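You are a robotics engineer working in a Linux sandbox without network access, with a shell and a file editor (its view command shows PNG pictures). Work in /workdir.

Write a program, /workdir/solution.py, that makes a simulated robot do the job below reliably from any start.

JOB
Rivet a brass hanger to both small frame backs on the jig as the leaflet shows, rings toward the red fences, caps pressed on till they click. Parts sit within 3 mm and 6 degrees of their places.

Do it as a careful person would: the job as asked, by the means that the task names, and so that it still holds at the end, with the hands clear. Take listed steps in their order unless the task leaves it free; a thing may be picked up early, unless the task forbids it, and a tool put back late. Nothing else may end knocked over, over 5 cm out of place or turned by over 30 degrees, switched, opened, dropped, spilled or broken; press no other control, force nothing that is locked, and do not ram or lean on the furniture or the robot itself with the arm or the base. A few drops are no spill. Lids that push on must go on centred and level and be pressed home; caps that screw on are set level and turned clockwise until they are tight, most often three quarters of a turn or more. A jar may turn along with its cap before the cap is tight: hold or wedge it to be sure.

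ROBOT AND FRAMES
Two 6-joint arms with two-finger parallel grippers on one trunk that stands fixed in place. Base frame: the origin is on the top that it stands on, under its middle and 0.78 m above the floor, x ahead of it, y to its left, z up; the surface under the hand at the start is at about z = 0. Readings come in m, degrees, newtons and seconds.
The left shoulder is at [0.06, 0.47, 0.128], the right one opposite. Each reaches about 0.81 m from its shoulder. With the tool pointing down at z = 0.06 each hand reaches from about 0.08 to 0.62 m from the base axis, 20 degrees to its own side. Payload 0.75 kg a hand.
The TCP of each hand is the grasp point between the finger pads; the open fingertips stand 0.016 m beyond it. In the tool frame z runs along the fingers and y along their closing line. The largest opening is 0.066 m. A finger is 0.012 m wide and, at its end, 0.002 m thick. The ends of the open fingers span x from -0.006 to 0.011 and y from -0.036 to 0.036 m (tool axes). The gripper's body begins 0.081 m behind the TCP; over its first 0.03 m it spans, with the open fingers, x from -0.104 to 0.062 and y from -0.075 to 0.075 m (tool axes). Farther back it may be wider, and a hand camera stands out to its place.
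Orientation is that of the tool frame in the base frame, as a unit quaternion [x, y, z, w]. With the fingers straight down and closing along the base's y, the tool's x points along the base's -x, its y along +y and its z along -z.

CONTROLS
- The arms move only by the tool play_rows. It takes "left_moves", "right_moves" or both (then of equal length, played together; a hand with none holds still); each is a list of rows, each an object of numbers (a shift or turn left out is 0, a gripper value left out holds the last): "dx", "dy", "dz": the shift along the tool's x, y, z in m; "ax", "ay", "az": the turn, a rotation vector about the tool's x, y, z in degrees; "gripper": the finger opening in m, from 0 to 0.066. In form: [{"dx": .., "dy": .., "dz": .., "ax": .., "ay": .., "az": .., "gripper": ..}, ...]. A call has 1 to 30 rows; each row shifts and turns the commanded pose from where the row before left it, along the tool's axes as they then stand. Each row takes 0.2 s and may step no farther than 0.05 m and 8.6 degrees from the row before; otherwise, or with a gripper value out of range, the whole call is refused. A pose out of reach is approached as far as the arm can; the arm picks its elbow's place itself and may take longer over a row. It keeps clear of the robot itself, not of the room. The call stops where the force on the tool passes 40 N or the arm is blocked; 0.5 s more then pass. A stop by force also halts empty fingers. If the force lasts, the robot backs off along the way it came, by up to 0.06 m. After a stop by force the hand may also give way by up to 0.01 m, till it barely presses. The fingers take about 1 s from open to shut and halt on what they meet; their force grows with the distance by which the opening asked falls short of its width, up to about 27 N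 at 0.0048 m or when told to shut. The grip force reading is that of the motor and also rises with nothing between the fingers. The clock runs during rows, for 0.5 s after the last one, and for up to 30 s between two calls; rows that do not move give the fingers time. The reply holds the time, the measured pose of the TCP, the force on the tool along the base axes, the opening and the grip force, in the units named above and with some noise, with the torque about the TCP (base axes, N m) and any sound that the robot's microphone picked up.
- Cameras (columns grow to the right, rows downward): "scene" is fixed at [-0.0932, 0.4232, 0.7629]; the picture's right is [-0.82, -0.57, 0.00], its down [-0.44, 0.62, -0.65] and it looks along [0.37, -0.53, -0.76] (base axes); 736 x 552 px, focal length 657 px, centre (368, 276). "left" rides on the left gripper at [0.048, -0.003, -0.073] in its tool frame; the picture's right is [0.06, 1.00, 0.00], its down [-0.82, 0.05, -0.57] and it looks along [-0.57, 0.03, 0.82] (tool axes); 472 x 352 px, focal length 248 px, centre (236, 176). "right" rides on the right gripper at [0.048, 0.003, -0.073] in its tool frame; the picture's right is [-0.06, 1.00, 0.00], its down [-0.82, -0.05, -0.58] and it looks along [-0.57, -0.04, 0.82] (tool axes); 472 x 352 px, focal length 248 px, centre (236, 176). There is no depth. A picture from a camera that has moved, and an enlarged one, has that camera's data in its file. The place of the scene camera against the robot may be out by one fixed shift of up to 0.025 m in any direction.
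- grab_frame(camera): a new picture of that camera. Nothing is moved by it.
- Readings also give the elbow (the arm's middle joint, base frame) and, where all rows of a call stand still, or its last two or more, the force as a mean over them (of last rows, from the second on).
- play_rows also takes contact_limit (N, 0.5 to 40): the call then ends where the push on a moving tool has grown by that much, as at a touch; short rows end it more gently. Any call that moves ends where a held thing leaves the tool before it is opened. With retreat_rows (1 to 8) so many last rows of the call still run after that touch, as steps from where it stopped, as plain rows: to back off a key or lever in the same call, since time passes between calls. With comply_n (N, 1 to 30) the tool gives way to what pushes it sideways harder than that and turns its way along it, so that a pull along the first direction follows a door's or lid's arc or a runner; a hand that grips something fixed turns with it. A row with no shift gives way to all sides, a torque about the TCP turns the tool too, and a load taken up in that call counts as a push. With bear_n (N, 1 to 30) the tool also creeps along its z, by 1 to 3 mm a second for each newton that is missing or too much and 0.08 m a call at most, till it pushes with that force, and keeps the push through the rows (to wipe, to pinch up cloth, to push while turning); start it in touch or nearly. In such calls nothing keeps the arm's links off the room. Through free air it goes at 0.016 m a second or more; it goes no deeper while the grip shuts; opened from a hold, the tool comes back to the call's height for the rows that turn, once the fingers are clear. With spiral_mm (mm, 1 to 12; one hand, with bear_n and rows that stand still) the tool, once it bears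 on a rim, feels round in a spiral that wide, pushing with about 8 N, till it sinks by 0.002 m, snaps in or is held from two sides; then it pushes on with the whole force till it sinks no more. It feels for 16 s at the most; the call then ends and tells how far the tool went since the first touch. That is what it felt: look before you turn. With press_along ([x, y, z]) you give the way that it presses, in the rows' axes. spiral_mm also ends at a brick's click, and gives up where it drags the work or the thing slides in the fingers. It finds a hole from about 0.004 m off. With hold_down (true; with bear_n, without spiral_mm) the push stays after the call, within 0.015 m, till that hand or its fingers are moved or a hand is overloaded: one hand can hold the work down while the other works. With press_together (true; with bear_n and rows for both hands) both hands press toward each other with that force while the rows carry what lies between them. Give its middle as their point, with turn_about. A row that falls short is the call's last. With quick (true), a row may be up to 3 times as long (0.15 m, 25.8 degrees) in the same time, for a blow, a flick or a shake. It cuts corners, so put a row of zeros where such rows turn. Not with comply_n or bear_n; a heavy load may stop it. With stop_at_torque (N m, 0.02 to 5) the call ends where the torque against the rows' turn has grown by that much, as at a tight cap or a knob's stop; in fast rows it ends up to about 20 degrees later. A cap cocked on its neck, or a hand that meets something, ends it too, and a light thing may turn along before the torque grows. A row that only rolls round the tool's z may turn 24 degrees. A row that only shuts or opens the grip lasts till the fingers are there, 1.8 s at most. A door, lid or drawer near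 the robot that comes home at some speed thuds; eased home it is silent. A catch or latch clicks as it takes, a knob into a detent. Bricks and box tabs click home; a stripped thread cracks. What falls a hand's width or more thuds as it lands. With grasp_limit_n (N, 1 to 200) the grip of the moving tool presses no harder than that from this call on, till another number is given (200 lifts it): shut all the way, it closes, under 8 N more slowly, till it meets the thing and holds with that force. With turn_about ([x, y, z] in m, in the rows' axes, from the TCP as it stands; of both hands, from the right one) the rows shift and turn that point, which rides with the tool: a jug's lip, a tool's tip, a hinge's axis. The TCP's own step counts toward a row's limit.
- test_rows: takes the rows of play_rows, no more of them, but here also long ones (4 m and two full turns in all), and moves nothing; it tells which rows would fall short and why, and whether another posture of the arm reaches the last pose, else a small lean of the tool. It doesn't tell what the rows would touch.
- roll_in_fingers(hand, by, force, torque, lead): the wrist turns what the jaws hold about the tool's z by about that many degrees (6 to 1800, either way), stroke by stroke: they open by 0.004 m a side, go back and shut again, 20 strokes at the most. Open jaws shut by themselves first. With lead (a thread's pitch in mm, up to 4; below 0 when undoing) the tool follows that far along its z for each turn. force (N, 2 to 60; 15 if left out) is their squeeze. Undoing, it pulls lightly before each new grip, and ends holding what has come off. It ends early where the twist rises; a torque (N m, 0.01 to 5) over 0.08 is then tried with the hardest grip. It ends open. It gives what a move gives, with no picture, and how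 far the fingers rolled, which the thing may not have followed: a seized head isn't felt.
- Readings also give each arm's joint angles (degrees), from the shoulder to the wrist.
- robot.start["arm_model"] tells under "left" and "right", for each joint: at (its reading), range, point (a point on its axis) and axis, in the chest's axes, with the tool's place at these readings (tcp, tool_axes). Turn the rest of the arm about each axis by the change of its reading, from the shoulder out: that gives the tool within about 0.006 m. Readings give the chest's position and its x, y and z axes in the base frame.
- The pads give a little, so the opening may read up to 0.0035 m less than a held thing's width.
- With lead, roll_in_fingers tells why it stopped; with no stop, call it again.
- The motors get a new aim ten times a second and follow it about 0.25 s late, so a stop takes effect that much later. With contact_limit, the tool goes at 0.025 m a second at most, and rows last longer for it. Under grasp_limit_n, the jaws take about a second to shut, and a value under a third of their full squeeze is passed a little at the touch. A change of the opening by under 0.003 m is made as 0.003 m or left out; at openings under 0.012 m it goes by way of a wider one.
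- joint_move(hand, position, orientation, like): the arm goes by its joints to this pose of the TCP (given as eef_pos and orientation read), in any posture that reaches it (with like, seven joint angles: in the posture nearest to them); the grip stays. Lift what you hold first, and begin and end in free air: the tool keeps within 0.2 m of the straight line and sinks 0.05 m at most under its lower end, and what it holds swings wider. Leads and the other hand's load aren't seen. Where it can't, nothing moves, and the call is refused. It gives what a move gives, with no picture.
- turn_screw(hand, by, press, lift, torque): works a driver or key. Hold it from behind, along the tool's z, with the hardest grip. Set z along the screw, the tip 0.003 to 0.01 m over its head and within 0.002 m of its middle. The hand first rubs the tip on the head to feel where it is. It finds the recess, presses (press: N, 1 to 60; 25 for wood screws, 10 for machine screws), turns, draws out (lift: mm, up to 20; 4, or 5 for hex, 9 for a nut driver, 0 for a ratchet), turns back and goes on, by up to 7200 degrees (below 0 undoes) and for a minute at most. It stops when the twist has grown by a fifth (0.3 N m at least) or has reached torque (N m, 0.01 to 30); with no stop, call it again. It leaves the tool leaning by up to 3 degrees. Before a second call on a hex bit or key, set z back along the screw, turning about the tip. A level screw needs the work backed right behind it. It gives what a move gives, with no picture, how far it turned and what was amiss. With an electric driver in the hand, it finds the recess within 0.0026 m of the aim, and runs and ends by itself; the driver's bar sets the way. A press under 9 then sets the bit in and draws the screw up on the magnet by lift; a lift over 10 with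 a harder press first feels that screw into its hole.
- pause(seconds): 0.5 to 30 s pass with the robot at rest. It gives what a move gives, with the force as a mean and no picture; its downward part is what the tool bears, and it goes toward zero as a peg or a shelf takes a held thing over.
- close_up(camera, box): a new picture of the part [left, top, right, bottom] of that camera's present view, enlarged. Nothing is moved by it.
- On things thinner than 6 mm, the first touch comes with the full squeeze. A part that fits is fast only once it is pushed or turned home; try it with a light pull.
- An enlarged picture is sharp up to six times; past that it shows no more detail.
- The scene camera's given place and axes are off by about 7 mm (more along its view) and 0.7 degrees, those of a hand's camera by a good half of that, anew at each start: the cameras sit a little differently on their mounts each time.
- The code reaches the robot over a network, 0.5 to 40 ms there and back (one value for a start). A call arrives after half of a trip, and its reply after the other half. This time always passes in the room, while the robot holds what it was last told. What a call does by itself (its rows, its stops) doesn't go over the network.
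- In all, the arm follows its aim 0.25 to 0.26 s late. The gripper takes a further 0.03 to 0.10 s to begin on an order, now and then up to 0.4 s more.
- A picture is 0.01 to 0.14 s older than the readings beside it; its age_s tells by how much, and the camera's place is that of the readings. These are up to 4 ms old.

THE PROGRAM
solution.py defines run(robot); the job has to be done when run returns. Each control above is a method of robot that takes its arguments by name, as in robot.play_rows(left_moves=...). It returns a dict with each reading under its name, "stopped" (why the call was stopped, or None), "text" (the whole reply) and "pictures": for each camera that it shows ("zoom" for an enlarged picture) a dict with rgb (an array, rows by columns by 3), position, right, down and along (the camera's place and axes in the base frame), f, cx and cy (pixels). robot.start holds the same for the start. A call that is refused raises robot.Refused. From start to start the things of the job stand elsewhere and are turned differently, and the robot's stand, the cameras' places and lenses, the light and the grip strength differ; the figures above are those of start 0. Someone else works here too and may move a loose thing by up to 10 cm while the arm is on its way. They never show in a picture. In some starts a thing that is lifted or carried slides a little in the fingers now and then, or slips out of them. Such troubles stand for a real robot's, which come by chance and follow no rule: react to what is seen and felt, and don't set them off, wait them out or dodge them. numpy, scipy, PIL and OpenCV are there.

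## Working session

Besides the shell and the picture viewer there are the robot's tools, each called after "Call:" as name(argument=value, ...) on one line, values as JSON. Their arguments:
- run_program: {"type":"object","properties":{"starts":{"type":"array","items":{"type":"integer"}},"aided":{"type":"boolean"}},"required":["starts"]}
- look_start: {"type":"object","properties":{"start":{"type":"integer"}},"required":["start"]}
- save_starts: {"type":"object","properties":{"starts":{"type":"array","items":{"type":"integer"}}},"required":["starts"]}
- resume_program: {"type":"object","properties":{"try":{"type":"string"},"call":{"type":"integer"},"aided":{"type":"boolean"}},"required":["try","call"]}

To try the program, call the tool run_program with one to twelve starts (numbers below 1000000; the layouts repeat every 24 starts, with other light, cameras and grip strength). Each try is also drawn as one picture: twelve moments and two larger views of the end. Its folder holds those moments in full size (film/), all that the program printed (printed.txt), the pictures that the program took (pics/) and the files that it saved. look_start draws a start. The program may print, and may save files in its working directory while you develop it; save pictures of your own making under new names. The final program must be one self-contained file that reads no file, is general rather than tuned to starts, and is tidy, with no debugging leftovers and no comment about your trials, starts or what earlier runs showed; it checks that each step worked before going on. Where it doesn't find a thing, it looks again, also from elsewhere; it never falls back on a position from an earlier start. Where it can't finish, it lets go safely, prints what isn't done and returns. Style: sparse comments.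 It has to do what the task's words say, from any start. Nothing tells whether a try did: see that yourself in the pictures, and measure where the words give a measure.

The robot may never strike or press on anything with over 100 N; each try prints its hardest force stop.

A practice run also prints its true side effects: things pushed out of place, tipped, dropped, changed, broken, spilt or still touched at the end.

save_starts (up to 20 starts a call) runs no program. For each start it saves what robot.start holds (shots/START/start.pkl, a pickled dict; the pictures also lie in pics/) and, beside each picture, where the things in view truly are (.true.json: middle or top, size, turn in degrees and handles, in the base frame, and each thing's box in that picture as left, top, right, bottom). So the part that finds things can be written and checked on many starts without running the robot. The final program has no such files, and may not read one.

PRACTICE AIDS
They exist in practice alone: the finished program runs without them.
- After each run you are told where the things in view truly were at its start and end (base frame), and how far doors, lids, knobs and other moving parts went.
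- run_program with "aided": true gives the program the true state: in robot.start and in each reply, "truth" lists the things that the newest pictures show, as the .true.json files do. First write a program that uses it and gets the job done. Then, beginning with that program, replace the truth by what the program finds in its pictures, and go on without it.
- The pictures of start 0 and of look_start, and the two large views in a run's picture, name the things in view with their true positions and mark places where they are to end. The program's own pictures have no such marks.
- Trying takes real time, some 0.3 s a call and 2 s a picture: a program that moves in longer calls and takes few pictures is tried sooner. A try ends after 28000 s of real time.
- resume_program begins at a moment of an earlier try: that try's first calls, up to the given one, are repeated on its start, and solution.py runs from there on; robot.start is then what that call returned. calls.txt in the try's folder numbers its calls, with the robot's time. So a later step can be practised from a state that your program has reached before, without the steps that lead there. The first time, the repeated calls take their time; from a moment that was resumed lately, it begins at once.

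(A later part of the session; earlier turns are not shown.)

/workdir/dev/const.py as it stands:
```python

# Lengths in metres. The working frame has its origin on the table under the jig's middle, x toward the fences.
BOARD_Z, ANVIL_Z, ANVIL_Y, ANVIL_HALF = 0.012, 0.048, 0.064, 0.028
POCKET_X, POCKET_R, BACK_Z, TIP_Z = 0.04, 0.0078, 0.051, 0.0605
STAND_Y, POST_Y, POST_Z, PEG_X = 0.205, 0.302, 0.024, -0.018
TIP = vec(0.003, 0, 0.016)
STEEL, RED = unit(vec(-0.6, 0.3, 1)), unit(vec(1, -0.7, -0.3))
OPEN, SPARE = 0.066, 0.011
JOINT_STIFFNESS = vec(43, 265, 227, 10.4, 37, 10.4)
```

```bash
cd /workdir; ls; ls dev tools; wc -l dev/*.py; cat tools/mk.sh
```

```text
__pycache__
dev
pics
runs
shots
solution.py
start0
tools
dev:
arm.py
arm0.py
backs.py
base0.py
const.py
dbg.py
geo.py
job.py
plan.py
search.py
setup.py
shapes.py
small.py
vis.py
x1.py
x2.py
x3.py
x4.py
x5.py
x6.py

tools:
ba.py
c.py
calfit.py
kin.py
lg.sh
lib.py
mk.sh
mock.py
mont.py
truth.py
watch.py
  282 dev/arm.py
   44 dev/arm0.py
  143 dev/backs.py
   46 dev/base0.py
    9 dev/const.py
   42 dev/dbg.py
  115 dev/geo.py
   93 dev/job.py
  149 dev/plan.py
   40 dev/search.py
   50 dev/setup.py
  174 dev/shapes.py
  214 dev/small.py
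  121 dev/vis.py
   37 dev/x1.py
   24 dev/x2.py
   31 dev/x3.py
   31 dev/x4.py
   57 dev/x5.py
   50 dev/x6.py
 1752 total
#!/bin/bash
cd /workdir/dev; cat geo.py const.py dbg.py arm.py vis.py plan.py setup.py "$@" > ../solution.py; python3 -m py_compile ../solution.py
```

```bash
cd /workdir; cat dev/geo.py dev/const.py dev/dbg.py dev/arm.py
```

```text
import copy
import itertools

import cv2
import numpy as np
from scipy.optimize import least_squares
from scipy.spatial.transform import Rotation

X, Y, Z = np.eye(3)


def vec(*a):
    return np.array(a, float)


def unit(v):
    return v / np.linalg.norm(v, axis=-1, keepdims=True)


def rot(v):
    return Rotation.from_rotvec(v).as_matrix()


def turn(axis, degrees):
    return rot(np.radians(degrees) * np.asarray(axis, float))


def rotvec(R):
    return Rotation.from_matrix(R).as_rotvec()


def pose(R, p):
    T = np.eye(4)
    T[:3, :3], T[:3, 3] = R, p
    return T


def inv(T):
    return pose(T[:3, :3].T, -T[:3, :3].T @ T[:3, 3])


def apply(T, P):
    return np.asarray(P) @ T[:3, :3].T + T[:3, 3]


def nudge(x):
    return pose(rot(x[3:6]), x[:3])


class View:
    """A picture with its camera pose T (camera to base frame)."""

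    def __init__(self, picture):
        axes = np.column_stack([picture[k] for k in ("right", "down", "along")])
        u, _, vt = np.linalg.svd(axes)
        self.T = pose(u @ vt, picture["position"])
        self.f = picture["f"]
        self.c = vec(picture["cx"] - 0.5, picture["cy"] - 0.5)
        self.rgb = np.asarray(picture["rgb"], np.float32)
        self.size, self.fingers = vec(*self.rgb.shape[1::-1]), []

    def pixel(self, C):
        return self.c + self.f * C[..., :2] / np.maximum(C[..., 2:], 1e-3)

    def project(self, P):
        return self.pixel(apply(inv(self.T), P))

    def ray(self, uv):
        d = (np.asarray(uv, float) - self.c) / self.f
        return np.concatenate([d, np.ones_like(d[..., :1])], -1) @ self.T[:3, :3].T

    def on_level(self, uv, z):
        d = self.ray(uv)
        return self.T[:3, 3] + d * (z - self.T[2, 3]) / d[..., 2:]

    def clear(self, margin):
        """1 where the picture is at least margin pixels away from the fingers."""
        mask = np.ones(self.rgb.shape[:2], np.uint8)
        for finger in self.fingers:
            hull = cv2.convexHull(np.clip(self.pixel(finger), -2e4, 2e4).round().astype(np.int32))
            cv2.fillConvexPoly(mask, hull, 0)
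        return cv2.erode(mask, np.ones((2 * int(margin) + 3,) * 2, np.uint8)).astype(np.float32)

    def inside(self, uv, margin=2):
        return np.all((uv > margin) & (uv < self.size - 1 - margin), -1)


def sample(image, uv):
    flat = np.asarray(uv, np.float32).reshape(-1, 2)
    pad = -len(flat) % 1024
    grid = np.vstack([flat, np.zeros((pad, 2), np.float32)]).reshape(-1, 1024, 2)
    out = cv2.remap(image, grid, None, cv2.INTER_LINEAR, borderMode=cv2.BORDER_REPLICATE)
    return out.reshape((-1,) + image.shape[2:])[:len(flat)].reshape(uv.shape[:-1] + image.shape[2:])


def edge(points, tangents, colour):
    """Rows of point, tangent and the way the colour changes toward the tangent's left (zero: any way)."""
    return np.hstack([points, np.broadcast_to(tangents, points.shape), np.broadcast_to(colour, points.shape)])


def segment(a, b, step=0.005, colour=0):
    a, b = np.asarray(a, float), np.asarray(b, float)
    n = max(2, int(np.linalg.norm(b - a) / step))
    return edge(a + (np.arange(n)[:, None] + 0.5) / n * (b - a), unit(b - a), colour)


def rectangle(x0, x1, y0, y1, z, step=0.005, colour=0):
    c = [(x0, y0, z), (x1, y0, z), (x1, y1, z), (x0, y1, z)]
    return np.vstack([segment(c[i], c[(i + 1) % 4], step, colour) for i in range(4)])


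def circle(centre, radius, n=24, colour=0):
    a = np.arange(n) * 2 * np.pi / n
    out = np.column_stack([np.cos(a), np.sin(a), 0 * a])
    return edge(centre + radius * out, np.cross(Z, out), colour)

# Lengths in metres. The working frame has its origin on the table under the jig's middle, x toward the fences.
BOARD_Z, ANVIL_Z, ANVIL_Y, ANVIL_HALF = 0.012, 0.048, 0.064, 0.028
POCKET_X, POCKET_R, BACK_Z, TIP_Z = 0.04, 0.0078, 0.051, 0.0605
STAND_Y, POST_Y, POST_Z, PEG_X = 0.205, 0.302, 0.024, -0.018
TIP = vec(0.003, 0, 0.016)
STEEL, RED = unit(vec(-0.6, 0.3, 1)), unit(vec(1, -0.7, -0.3))
OPEN, SPARE = 0.066, 0.011
JOINT_STIFFNESS = vec(43, 265, 227, 10.4, 37, 10.4)


import pickle, time, traceback
np.set_printoptions(precision=2, suppress=True, linewidth=200)
LOGFILE, RECORD = [], []
def log(*a):
    if not LOGFILE: LOGFILE.append(open('log.txt', 'w'))
    print(f"[{len(RECORD)}]", *a, file=LOGFILE[0], flush=True)


class Recorder:
    def __init__(self, robot):
        self.robot, self.start, self.Refused, self.truth = robot, robot.start, robot.Refused, robot.start.get("truth")
        self.file = open("record.pkl", "wb")
        pickle.dump(robot.start, self.file)

    def __getattr__(self, name):
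        def call(**k):
            reply = getattr(self.robot, name)(**k)
            RECORD.append(name)
            light = dict(reply, pictures={n: dict(p, rgb=None) for n, p in (reply.get("pictures") or {}).items()})
            pickle.dump((name, k, light), self.file); self.file.flush()
            self.truth = reply.get("truth") or self.truth
            return reply
        return call


def keep(name, thing):
    with open("kept.pkl", "ab") as f:
        pickle.dump((len(RECORD), name, thing), f)


def keep_view(name, view, extra=None):
    keep(name, (dict(vars(view), rgb=cv2.imencode('.png', view.rgb.astype(np.uint8))[1]), extra))


KNOWN = {}
def true_things(robot, *names):
    jig = np.array([o for o in robot.start["truth"] if o["name"] == "riveting jig"][0]["centre"]) * (1, 1, 0)
    for o in robot.start["truth"] * (not KNOWN) + robot.truth:
        KNOWN[o["name"], tuple(np.round(o["centre"], 2))] = o
    return [(o, np.array(o["centre"]) - jig) for o in KNOWN.values() if o["name"] in names]


class Trouble(Exception):
    """A step did not work out."""


def gap(A, B):
    return np.concatenate([B[:3, 3] - A[:3, 3], rotvec(B[:3, :3] @ A[:3, :3].T)])


def between(A, B, step, swing):
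    e = gap(A, B)
    n = int(max(1, np.ceil(np.linalg.norm(e[:3]) / step), np.ceil(np.linalg.norm(e[3:]) / swing)))
    return [pose(rot(t * e[3:]) @ A[:3, :3], A[:3, 3] + t * e[:3]) for t in np.arange(1, n + 1) / n]


def shifted(T, d):
    return pose(T[:3, :3], T[:3, 3] + d)


def tip_at(R, P, point=TIP):
    return pose(R, P - R @ point)


def facing(yaw, lean=0.0, roll=0.0):
    """Tool axes: down, leaning by so many degrees toward the heading yaw, rolled about the fingers."""
    return turn(Z, yaw) @ turn(Y, 180 - lean) @ turn(Z, roll)


class Kinematics:
    def __init__(self, start, side):
        model = start["arm_model"][side]
        self.used = [i for i, (lo, hi) in enumerate(model["range"]) if hi > lo]
        chest = pose(np.eye(3), start["chest position"])
        self.at = np.radians(model["at"])[self.used]
        self.limits = np.radians(model["range"])[self.used]
        self.axes = unit(np.array(model["axis"])[self.used])
        self.points = apply(chest, np.array(model["point"])[self.used])
        u, _, vt = np.linalg.svd(np.array(model["tool_axes"]).T)
        self.tool = chest @ pose(u @ vt, model["tcp"])
        self.skew = np.array([np.cross(np.eye(3), a) for a in self.axes])

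    def chain(self, q):
        R, p, axes, points = np.eye(3), np.zeros(3), [], []
        for a, c, K, d in zip(self.axes, self.points, self.skew, q - self.at):
            axes.append(R @ a)
            points.append(R @ c + p)
            R = R @ (np.eye(3) + np.sin(d) * K + (1 - np.cos(d)) * K @ K)
            p = points[-1] - R @ c
        return np.array(axes), np.array(points), pose(R, p) @ self.tool

    def forward(self, q):
        return self.chain(q)[2]

    def jacobian(self, q):
        axes, points, T = self.chain(q)
        return np.vstack([np.cross(axes, T[:3, 3] - points).T, axes.T]), T

    def inverse(self, T, q):
        for _ in range(40):
            J, now = self.jacobian(q)
            e = gap(now, T)
            if np.abs(e).max() < 1e-6:
                return q
            step = np.linalg.solve(J.T @ J + 1e-6 * np.eye(6), J.T @ e)
            q = q + step * min(1, 0.4 / np.abs(step).max())
        return None

    def allows(self, q, margin=0.05):
        return bool(np.all((q > self.limits[:, 0] + margin) & (q < self.limits[:, 1] - margin)))


class Arm:
    """One arm, in the frame of the jig. Its joints stick, so commands lead by a learnt dead band."""

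    def __init__(self, robot, side):
        self.robot, self.side = robot, side
        self.sign = 1 if side == "left" else -1
        self.kin = Kinematics(robot.start, side)
        self.base = self.stand = np.eye(4)
        self.load, self.clicks = None, 0
        self.offsets, self.errors, self.sightings = np.zeros(6), np.zeros(18), []
        self.read(robot.start)
        self.aim = self.kin.forward(self.q)
        self.lens = View(robot.start["pictures"][side])
        self.mount = self.given_mount = inv(self.aim) @ self.lens.T
        self.band = np.radians([0.1, 0.5, 0.25, 0.1, 0.1, 0.1])
        self.doubt = np.array([np.diag(np.radians([0.3, b]) ** 2) for b in (0.05, 0.2, 0.1, 0.05, 0.05, 0.05)])

    def read(self, reply):
        self.reply = reply
        get = lambda name: reply[f"{self.side}_{name}"]
        q = np.radians(get("joint angles"))[self.kin.used]
        J, T = self.kin.jacobian(q)
        e = gap(T, pose(Rotation.from_quat(get("orientation")).as_matrix(), get("eef_pos")))
        weight = vec(15, 15, 15, 1, 1, 1)
        A = np.vstack([J * weight[:, None], np.eye(6)])
        self.q = q + np.linalg.lstsq(A, np.r_[e * weight, np.zeros(6)], rcond=None)[0]
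        self.force = np.array(reply.get(f"{self.side}_mean force", get("force")))
        self.width = get("gripper_width")
        self.clicks += "click" in reply["text"]

    def tool(self, q=None):
        return self.base @ self.kin.forward((self.q if q is None else q) + self.offsets)

    def solve(self, T, near=None):
        q = self.kin.inverse(inv(self.base) @ T, (self.q if near is None else near) + self.offsets)
        return q - self.offsets if q is not None and self.kin.allows(q - self.offsets) else None

    def posture(self, T):
        """The joint angles for a pose, with the elbow up and the wrist bent away from its dead centre."""
        local = inv(self.base) @ T
        wrist = apply(local, (0, 0, -0.2)) - self.kin.points[0]
        heading = -self.sign * np.arctan2(wrist[1], wrist[0])
        for roll in (0, 1.5, -1.5):
            q = self.kin.inverse(local, vec(heading, 0.1, 1.4, roll, 1.4, 0))
            if q is not None:
                q = (q + np.pi) % (2 * np.pi) - np.pi
                if q[4] < 0:
                    q[3:] = q[3] - np.copysign(np.pi, q[3]), -q[4], q[5] - np.copysign(np.pi, q[5])
                if self.kin.allows(q - self.offsets, 0.09) and q[4] > 0.25:
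                    return q - self.offsets
        return None

    def rise(self, q, by):
        path = [q]
        for P in between(self.tool(q), shifted(self.tool(q), by * Z), 0.02, 1) if by > 0 else []:
            q = self.solve(P, q)
            if q is None or q[4] < 0.15:
                break
            path.append(q)
        return path

    def rows(self, poses):
        steps = [inv(A) @ B for A, B in zip([self.aim] + poses, poses)]
        values = [np.r_[D[:3, 3], np.degrees(rotvec(D[:3, :3]))].round(8).tolist() for D in steps]
        return [dict(zip(("dx", "dy", "dz", "ax", "ay", "az"), row)) for row in values]

    def can(self, path):
        """Whether the robot itself would let the arm run through these joint positions."""
        poses = [self.kin.forward(q) for q in path[::-1][::1 + len(path) // 30][::-1]]
        text = self.robot.test_rows(**{f"{self.side}_moves": self.rows(poses)})["text"]
        keep("can", text)
        return "every row is in reach" in text

    def send(self, aims, grip=None, **options):
        """Play joint aims; gives why the arm stopped short, if it did."""
        poses = [self.aim]
        for q in aims:
            poses += between(poses[-1], self.kin.forward(q), 0.048, 0.145)
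        for i in range(1, len(poses), 30):
            rows = self.rows(poses[i:i + 30])
            if grip is not None:
                rows[0]["gripper"] = float(grip)
            self.read(self.robot.play_rows(**{f"{self.side}_moves": rows}, **options))
            self.aim = poses[i:i + 30][-1]
            stop = self.reply["stopped"] or "out of reach" * ("out of reach" in self.reply["text"])
            if stop:
                self.aim = self.kin.forward(self.q)
                self.doubt[:, 0, 0] += np.radians(1) ** 2
                return stop
        return None

    def follow(self, path, grip=None, free=True):
        """Run through joint positions; free says that nothing is touched, so the miss is all friction."""
        start = last = self.q
        before = ([start] + path)[-2]
        if np.abs(path[-1] - before).max() > 0.03:
            path = path[:-1] + [before + t * (path[-1] - before) for t in (0.6, 0.9, 1)]
        aims, way = [], np.zeros(6)
        for q in path:
            moving = np.abs(q - last) > 1e-4
            way = np.where(moving, np.sign(q - last), way)
            last = np.where(moving, q, last)
            aims.append(q + way * self.band)
        stop = self.send(aims + [aims[-1]] * 3, grip)
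        if stop:
            raise Trouble(f"the {self.side} arm was stopped: {stop}")
        if free:
            self.learn(start, path[-1], way)

    def learn(self, start, goal, way):
        """Share the miss between the dead band and an error in the pose taken to be commanded."""
        miss, drift = goal - self.q, np.zeros(6)
        keep("learn", (self.side, start, goal, self.q, way, self.band.copy()))
        if np.abs(miss).max() > 0.015:
            log("resync", self.side, np.degrees(miss))
            self.doubt[:, 0, 0] += miss ** 2
        self.doubt[:, 0, 0] += (0.01 * np.linalg.norm(goal - start)) ** 2 + np.radians(0.05) ** 2
        self.doubt[:, 1, 1] += np.radians(0.005) ** 2
        for j in np.flatnonzero(way):
            h = vec(1, way[j])
            gain = self.doubt[j] @ h / (h @ self.doubt[j] @ h + np.radians(0.08) ** 2)
            drift[j] = gain[0] * miss[j]
            self.band[j] = np.clip(self.band[j] + gain[1] * miss[j], 0, 0.03)
            self.doubt[j] -= np.outer(gain, h @ self.doubt[j])
        self.aim = self.kin.forward(self.kin.inverse(self.aim, goal) - drift)

    def line(self, T, step=0.03, start=None):
        q = self.q if start is None else start
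        path = []
        for P in between(self.tool(q), T, step, 4 * step + 0.01):
            q = self.solve(P, q)
            if q is None:
                raise Trouble(f"the {self.side} arm cannot reach")
            path.append(q)
        return path

    def move(self, T, step=0.03, grip=None, free=True):
        self.follow(self.line(T, step), grip, free)

    def poise(self, T, point, above, within, sway=2):
        """Hover with a point of the tool right over where T has it; gives the joints as a function of that height.

        Small steps and reversals stick, so each try is a hop along a slope on which every joint keeps moving.
        """
        goal, P = self.line(T)[-1], apply(T, point)
        joints = lambda axis, h: self.solve(tip_at(turn(axis, sway * h / 0.008) @ T[:3, :3], P + h * Z, point), goal)
        ends = [(joints(axis, 0.008), joints(axis, -0.008)) for axis in unit(box_points(-np.ones(3), np.ones(3), 1.1))]
        curves = [((a - b) / 0.016, (a + b - 2 * goal) / 2 / 0.008 ** 2) for a, b in ends if a is not None and b is not None]
        if not curves:
            raise Trouble(f"the {self.side} arm cannot reach")
        slope, bend = max(curves, key=lambda c: np.min(np.abs(c[0] / self.band.clip(0.002))[:5]))
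        at = lambda height: goal + height * slope + height ** 2 * bend
        for k in range(12):
            self.follow([at(above + 0.007)] * 2 + [at(above)])
            miss = apply(self.tool(), point) - P - above * Z
            if np.linalg.norm(miss * (1, 1, 0.5)) < within * (1 + k / 10):
                break
        log("poise", k, miss * 1e3, "elbow", round(np.degrees(goal[2])))
        return at

    def press(self, point, force):
        """Bear straight down with a point of the tool: each soft joint is led by its share of the load."""
        J, T = self.kin.jacobian(self.q)
        down = -force * inv(self.base)[:3, 2]
        lead = J.T @ np.r_[down, np.cross(T[:3, :3] @ point, down)] / JOINT_STIFFNESS
        return self.send([self.q + lead] * 4)

    def grip(self, width, limit=200):
        self.read(self.robot.play_rows(**{f"{self.side}_moves": [{"gripper": float(width)}, {}, {}]},
                                       grasp_limit_n=limit))
        return self.width

    def view(self, picture):
        view = View(picture)
        view.T = self.tool() @ self.mount
        view.fingers = np.split(apply(inv(self.mount), finger_points(self.width)), 2)
        return view

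    def look(self):
        return self.view(self.robot.grab_frame(camera=self.side)["pictures"][self.side])

    def zoom(self, P, radius):
        """An enlarged picture round a point."""
        C = apply(inv(self.tool() @ self.mount), P)
        size = self.lens.size
        half = np.clip(radius * self.lens.f / C[2], size[1] / 12, size[1] / 2) * size / size[1]
        middle = np.clip(self.lens.pixel(C), half, size - half)
        return self.enlarge(np.r_[middle - half, middle + half])

    def enlarge(self, box):
        box = np.round(box).astype(int).tolist()
        return self.view(self.robot.close_up(camera=self.side, box=box)["pictures"]["zoom"])

    def calibrate(self, camera, information):
        """Add one sighting of the camera's true pose and refit joint offsets, mount and stand."""
        floor = np.diag(vec(2e-4, 2e-4, 2e-4, 1e-3, 1e-3, 1e-3) ** 2)
        weight = np.linalg.cholesky(np.linalg.inv(np.linalg.inv(information) + floor)).T
        self.sightings.append((self.q, camera, weight))
        spread = np.r_[0.01, 0.01, 0.01, 0.05, 0.05, 0.05, [0.004] * 3, [0.007] * 3, 0.02, 0.02, 0.003, 0.01, 0.01, 0.03]

        def misfit(x):
            self.offsets, self.mount, self.base = x[:6], self.given_mount @ nudge(x[6:12]), self.stand @ nudge(x[12:])
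            out = [x / spread]
            for q, seen, w in self.sightings:
                D = inv(seen) @ self.tool(q) @ self.mount
                out.append(w @ np.r_[D[:3, 3], rotvec(D[:3, :3])])
            return np.concatenate(out)

        self.errors = least_squares(misfit, self.errors, loss="soft_l1", f_scale=2, x_scale=spread).x
        return np.linalg.norm(misfit(self.errors)[-6:])
```

```bash
cd /workdir; cat dev/vis.py dev/plan.py dev/setup.py
```

```text
def outline(view, M):
    """Pixels, picture normals and depths of edge points (rows of point and tangent)."""
    T = inv(view.T)
    C = apply(T, M[:, :3])
    uv = view.pixel(C)
    t = unit(view.pixel(C + 1e-4 * M[:, 3:6] @ T[:3, :3].T) - uv + 1e-12)
    return uv, t[:, ::-1] * (1, -1), C[:, 2]


def find_edges(view, M, reach):
    """The clearest colour step across each edge point, within reach pixels."""
    uv, n, depth = outline(view, M)
    s = np.arange(-reach - 1, reach + 1.01, 0.5)
    across = uv[:, None] + s[:, None] * n[:, None]
    along = n[:, None, ::-1] * (1, -1)
    profile = sum(sample(view.rgb, across + k * along) for k in (-1.2, 0, 1.2)) / 3
    change = profile[:, 2:] - profile[:, :-2]
    step = np.where(M[:, 6:].any(1)[:, None], (change * M[:, None, 6:]).sum(2), np.linalg.norm(change, axis=2))
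    s = s[1:-1]
    i = np.argmax((step * np.exp(-0.5 * (s / reach) ** 2))[:, 1:-1], 1) + 1
    a, b, c = (step[np.arange(len(i)), i + k] for k in (-1, 0, 1))
    offset = s[i] + 0.5 * np.clip(0.5 * (a - c) / np.minimum(a - 2 * b + c, -1e-6), -1, 1)
    seen = view.inside(uv, reach + 1) & (depth > 0.03) & (sample(view.clear(reach), uv) > 0.5)
    return uv + offset[:, None] * n, n, seen, seen & (b > 5) & (b >= np.maximum(a, c))


def fit_edges(views, model, spread, reaches):
    """Fit parameters so that model(x, view) lies on the edges seen; gives them, their information and the support."""
    x, spread = np.zeros(len(spread)), np.asarray(spread, float)
    for reach in reaches:
        found = [find_edges(v, model(x, v), reach) for v in views]
        scale = max(0.4, reach / 5)

        def misfit(y):
            return np.concatenate([((v.project(model(y, v)[ok, :3]) - uv[ok]) * n[ok]).sum(1)
                                   for v, (uv, n, _, ok) in zip(views, found)])

        for _ in range(3):
            r = misfit(x)
            J = np.column_stack([(misfit(x + 1e-3 * d) - r) / 1e-3 for d in np.diag(spread)])
            w = 1 / (1 + (r / scale) ** 2) / (2 * scale) ** 2
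            H = J.T * w @ J + np.eye(len(x))
            x = x - spread * np.linalg.solve(H, J.T @ (w * r) + x / spread)
    good = np.sum(np.abs(misfit(x)) < 1)
    return x, H / np.outer(spread, spread), good / max(1, sum(f[2].sum() for f in found)), good


def carried(T, M):
    return np.hstack([apply(T, M[:, :3]), M[:, 3:6] @ T[:3, :3].T, M[:, 6:]])


def redness(view):
    smooth = cv2.GaussianBlur(view.rgb, (0, 0), 1) + 10
    return np.clip(np.log(smooth[..., 0] / smooth[..., 1]), -0.15, 0.75)


def patch(x0, x1, y0, y1, z, step):
    x, y = np.meshgrid(*(np.linspace(a, b, 2 + int((b - a) / step)) for a, b in ((x0, x1), (y0, y1))))
    return np.column_stack([x.ravel(), y.ravel(), np.full(x.size, z)])


def jig_edges(eye):
    edges = []
    for y in (-ANVIL_Y, ANVIL_Y):
        left, right = y + ANVIL_HALF, y - ANVIL_HALF
        end = ANVIL_Z if eye[0] < 0.091 else 0.058
        edges += [segment((-0.06, right, ANVIL_Z), (0.08, right, ANVIL_Z), colour=STEEL),
                  segment((0.08, left, ANVIL_Z), (-0.06, left, ANVIL_Z), colour=STEEL),
                  segment((-0.06, left, ANVIL_Z), (-0.06, right, ANVIL_Z), 0.003, STEEL),
                  segment((0.091, right, end), (0.091, left, end), 0.003, STEEL),
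                  segment((0.103, right, 0.058), (0.103, left, 0.058), 0.003, RED),
                  circle(vec(POCKET_X, y, ANVIL_Z), POCKET_R, colour=-STEEL)]
    return np.vstack(edges)


def jig_colours():
    parts = [(patch(-0.05, 0.08, -0.012, 0.012, 0.018, 0.02), 0.35), (patch(-0.1, -0.09, -0.11, 0.11, 0.018, 0.03), 0.35),
             (patch(-0.13, -0.12, -0.12, 0.12, BOARD_Z, 0.03), -0.15)]
    for y in (-ANVIL_Y, ANVIL_Y):
        parts += [(patch(0.094, 0.1, y - 0.023, y + 0.023, 0.058, 0.006), 0.75),
                  (patch(-0.055, 0.08, y - 0.022, y + 0.022, ANVIL_Z, 0.02), -0.05)]
    red = np.concatenate([np.full(len(P), value) for P, value in parts])
    return np.vstack([P for P, _ in parts]), red


def best_pose(view, poses):
    """Of these poses of the jig in the camera's frame, the one whose colours agree best with the picture."""
    P, red = jig_colours()
    image, clear, scores = redness(view), view.clear(2), []
    for block in np.array_split(poses, 1 + len(poses) // 3000):
        uv = view.pixel(P @ block[:, :3, :3].transpose(0, 2, 1) + block[:, None, :3, 3])
        seen = view.inside(uv) * sample(clear, uv)
        scores.append((seen * (0.06 - np.minimum((sample(image, uv) - red) ** 2, 0.15))).sum(1))
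    return poses[np.argmax(np.concatenate(scores))]


def find_jig(view):
    grid = np.stack(np.meshgrid(np.arange(0.15, 0.55, 0.008), np.arange(-0.3, 0.3, 0.008)), -1).reshape(-1, 2)
    poses = np.concatenate([np.tile(pose(turn(Z, a), (0, 0, 0)), (len(grid), 1, 1)) for a in range(-30, 31, 5)])
    poses[:, :2, 3] = np.tile(grid, (len(poses) // len(grid), 1))
    return view.T @ best_pose(view, inv(view.T) @ poses)


def sight_jig(arm, rough):
    """Locate the hand's camera against the jig and add that to the arm's calibration."""
    view = arm.look()
    if rough:
        tilts = np.radians(np.stack(np.meshgrid(*[np.arange(-10, 10.1, 1)] * 2, np.arange(-8, 8.1, 2)), -1).reshape(-1, 3))
        poses = np.tile(np.eye(4), (len(tilts), 1, 1))
        poses[:, :3, :3] = rot(tilts)
        view.T = inv(best_pose(view, poses @ inv(view.T)))
    start, edges = view.T, jig_edges(view.T[:3, 3])
    model = lambda x, v: carried(start @ inv(nudge(x)) @ inv(start), edges)
    x, information, support, count = fit_edges([view], model, [0.02] * 3 + [0.1] * 3, (12, 10, 8, 6, 4, 3, 2, 2))
    if support < 0.6 or count < 80:
        return False
    miss = arm.calibrate(start @ nudge(x), information)
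    log("sight", arm.side, round(support, 2), count, "miss", round(miss, 1), "move", gap(start, start @ nudge(x))[:3] * 1e3)
    return True


def box_points(lo, hi, step):
    axes = [np.linspace(a, b, 2 + int((b - a) / step)) for a, b in zip(lo, hi)]
    P = np.stack(np.meshgrid(*axes), -1).reshape(-1, 3)
    return P[np.any((P == lo) | (P == hi), 1)]


def finger_points(width):
    back = np.r_[0:0.06:0.003, 0.06:0.09:0.008]
    half, thick = np.minimum(0.005 + 0.36 * back, 0.027), np.minimum(0.002 + 0.43 * back, 0.026)
    return np.vstack([np.column_stack([TIP[0] + a * half, side * (width / 2 + b * thick), TIP[2] - back])
                      for side in (-1, 1) for a in (-1, -0.5, 0, 0.5, 1) for b in (0, 1)])


HAND_POINTS = np.vstack([box_points(*map(np.array, corners), 0.015) for corners in (
    ((-0.023, -0.075, -0.106), (0.023, 0.075, -0.08)), ((-0.036, -0.03, -0.19), (0.036, 0.03, -0.1)),
    ((0.04, -0.01, -0.092), (0.062, 0.01, -0.066)), ((-0.105, -0.022, -0.158), (-0.05, 0.022, -0.11)))])


def block(lo, hi):
    lo, hi = np.array(lo), np.array(hi)
    return pose(np.eye(3), (lo + hi) / 2), (hi - lo) / 2


def distance(P, solid):
    d = np.abs(apply(inv(solid[0]), P)) - solid[1]
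    return np.linalg.norm(np.maximum(d, 0), axis=-1) + np.minimum(d.max(-1), 0)


class Room:
    """What the arms have to keep clear of."""

    def __init__(self, arms):
        self.arms, self.loose = arms, {}
        self.fixed = [block((-0.14, -0.34, -0.05), (0.14, 0.34, BOARD_Z)), block((-0.115, -0.13, 0), (0.115, 0.13, 0.019)),
                      (pose(turn(Y, 25), (0.245, -0.1, 0.12)), vec(0.03, 0.215, 0.155))]
        for s in (-1, 1):
            y, h = s * ANVIL_Y, ANVIL_HALF
            self.fixed += [block((-0.06, y - h, 0), (0.091, y + h, ANVIL_Z)), block((0.091, y - h, 0), (0.103, y + h, 0.058)),
                           block((-0.055, s * STAND_Y - 0.025, 0), (0.055, s * STAND_Y + 0.025, ANVIL_Z)),
                           block((-0.027, s * POST_Y - 0.005, 0), (0.017, s * POST_Y + 0.005, POST_Z))]
        self.fixed.append((pose(turn(Z, -75), (-0.075, 0.4, 0.039)), vec(0.031, 0.016, 0.039)))
        self.clutter = [block((-0.11, 0.37, 0), (0.4, 0.7, 0.08)), block((0.11, -0.7, 0), (0.4, -0.39, 0.08))]

    def solids(self):
        return self.fixed + list(self.loose.values())

    def level(self, P):
        """The height of whatever lies at these places."""
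        z = np.zeros(np.shape(P)[:-1])
        for T, half in self.solids():
            over = np.all(np.abs(apply(inv(T), P * vec(1, 1, 0) + T[2, 3] * Z)[..., :2]) < half[:2], -1)
            z = np.where(over, np.maximum(z, T[2, 3] + half[2]), z)
        return z

    def in_sight(self, eye, P):
        seen = np.ones(len(P), bool)
        for T, half in self.solids():
            a, b = apply(inv(T), P), apply(inv(T), eye)
            t = (np.stack([-half, half])[:, None] - a) / (b - a + 1e-12)
            seen &= np.maximum(t.min(0).max(1), 0) > np.minimum(t.max(0).min(1), 1)
        return seen

    def limbs(self, arm, q):
        joints = apply(arm.base, arm.kin.chain(q + arm.offsets)[1])
        t = np.linspace(0, 1, 10)[:, None]
        return np.vstack([a + t * (b - a) for a, b in ((joints[1], joints[2]), (joints[2], joints[4]))])

    def body_room(self, T):
        body = apply(T, HAND_POINTS)
        return min([body[:, 2].min()] + [distance(body, s).min() for s in self.solids() + self.clutter])

    def hand_room(self, T, width, load=None, floor=True):
        """The hand's distance from things; without floor, from none that lie below the fingertips."""
        P = apply(T, finger_points(width) if load is None else np.vstack([finger_points(width), load]))
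        low = -1 if floor else P[:, 2].min() + 0.001
        return min([self.body_room(T)] + [P[:, 2].min()] * floor
                   + [distance(P, s).min() for s in self.solids() if s[0][2, 3] + s[1][2] > low])

    def body_points(self, arm, q):
        """Points that stand for a whole arm, and their radii."""
        limbs = self.limbs(arm, q)
        hand = apply(arm.tool(q), np.vstack([HAND_POINTS[::3], finger_points(arm.width)[::17]]))
        return np.vstack([limbs, hand]), np.r_[np.full(len(limbs), 0.04), np.full(len(hand), 0.005)]

    def arm_room(self, arm, q):
        P, radii = self.body_points(arm, q)
        limbs, hand = P[radii > 0.01], P[radii < 0.01]
        trunk = np.linalg.norm(P[:, :2] - arm.base[:2, 3], axis=1) - radii - np.where(P[:, 2] < 0.08, 0.06, 0.03)
        foot = np.linalg.norm(hand[:, :2] - limbs[0, :2], axis=1) - np.interp(hand[:, 2], (0.02, 0.03, 0.17, 0.22),
                                                                              (0.105, 0.075, 0.075, 0))
        own = np.linalg.norm(hand[:, None] - limbs[:10], axis=2) - 0.035
        return min([gaps.min() for gaps in (trunk, foot, own)]
                   + [distance(limbs, s).min() - 0.04 for s in self.fixed + self.clutter])

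    def other(self, arm):
        return self.arms[self.arms[0] is arm]

    def room(self, arm, q, width=None):
        (A, a), (B, b) = self.body_points(arm, q), self.body_points(self.other(arm), self.other(arm).q)
        apart = np.linalg.norm(A[:, None] - B, axis=2) - a[:, None] - b
        return min(self.hand_room(arm.tool(q), width or arm.width, arm.load), self.arm_room(arm, q), apart.min())

    def route(self, arm, T, *onward):
        """Straight up, across by the joints, straight down; as low as leaves room, and open to the poses onward."""
        goal = arm.posture(T)
        if goal is None:
            return None
        now, ways = arm.tool(), []
        onward = [arm.solve(P, goal) for P in onward]
        if any(q is None for q in onward):
            return None
        for height in (0, 0.07, 0.1, 0.13, 0.16, 0.2, 0.24):
            up, down = (arm.rise(q, height - P[2, 3]) for q, P in ((arm.q, now), (goal, T)))
            n = 2 + int(np.abs(down[-1] - up[-1]).max() / 0.07)
            across = [up[-1] + t * (down[-1] - up[-1]) for t in (1 - np.cos(np.linspace(0, np.pi, n + 1))) / 2]
            room = min(self.room(arm, q) for q in across)
            path = up[1:] + across[1:] + down[-2::-1]
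            if room > 0.018 and arm.can(path + onward):
                return path
            if 0.004 < room <= 0.018:
                ways.append((room, path))
        return next((path for _, path in sorted(ways, key=lambda w: -w[0]) if arm.can(path + onward)), None)

    def reach(self, arm, T, *onward, grip=None):
        """Go to a pose if there is a way."""
        for _ in range(3):
            path = self.route(arm, T, *onward)
            if path is None:
                break
            arm.follow(path, grip)
            if np.linalg.norm(gap(arm.tool(), T)[:3]) < 0.012:
                return True
        return False

    def travel(self, arm, T, grip=None):
        if not self.reach(arm, T, grip=grip):
            raise Trouble(f"no clear way for the {arm.side} hand")

    def visit(self, arm, T):
        """Go to a pose to look from, if there is ample room."""
        q = arm.posture(T)
        return q is not None and self.room(arm, q, OPEN) > 0.022 and self.reach(arm, T, grip=OPEN)

    def park(self, arm):
        T = arm.base @ pose(facing(0), (0.26, arm.sign * 0.41, 0.22))
        if np.linalg.norm(gap(arm.tool(), T)[:3]) > 0.02:
            self.travel(arm, T)


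def aimed(arm, R, target, reach):
    """The tool pose with axes R whose camera has the target in its free upper part, reach away."""
    sight = arm.mount[:3, :3] @ unit(vec(0, -0.38, 1))
    return pose(R, target - R @ (arm.mount[:3, 3] + reach * sight))


def locate(robot, room):
    left, right = room.arms
    for arm, x, y in ((right, 0.27, -0.1), (left, 0.27, 0.08), (right, 0.35, -0.15), (right, 0.2, -0.1)):
        for each in room.arms:
            each.base = each.stand = np.eye(4)
            T = pose(facing(0), (x, y, 0.25) if each is arm else (0.26, each.sign * 0.41, 0.25))
            each.move(T, grip=0.066)
        arm.base = arm.stand = inv(find_jig(arm.look()))
        if sight_jig(arm, True):
            return arm
    raise Trouble("the jig is not to be seen")


def calibrate(room, arm):
    s = arm.sign
    for yaw, lean, roll, y, reach in ((-90, 12, -90, 0.02, 0.27), (-90, 5, -20, 0.02, 0.24), (-60, 0, -110, 0.03, 0.2),
                                      (0, 0, 0, 0.064, 0.17), (-10, 35, 0, 0.02, 0.22), (-25, 70, -90, 0.03, 0.26),
                                      (-140, 25, -140, 0.02, 0.22), (-90, 35, 0, 0.0, 0.22)):
        R = facing(s * yaw, lean, s * roll)
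        for T in (aimed(arm, R, vec(0.02, s * (y + more), ANVIL_Z), reach) for more in (0, 0.03, 0.06)):
            if room.visit(arm, T):
                sight_jig(arm, len(arm.sightings) < 3)
                break
        else:
            log("skip", yaw, lean, roll)
    if len(arm.sightings) < 4:
        raise Trouble(f"the {arm.side} camera does not find the jig")
    log(arm.side, "offsets", np.degrees(arm.errors[:6]), "mount", arm.errors[6:9] * 1e3, np.degrees(arm.errors[9:12]),
        "base", inv(arm.base)[:3, 3] * 1e3, np.degrees(rotvec(arm.base[:3, :3])), "band", np.degrees(arm.band))


def prepare(robot):
    room = Room([Arm(robot, "left"), Arm(robot, "right")])
    first = locate(robot, room)
    second = room.other(first)
    second.base = first.base
    calibrate(room, first)
    room.park(first)
    second.base = second.stand = first.base
    calibrate(room, second)
    room.park(second)
    return room
```

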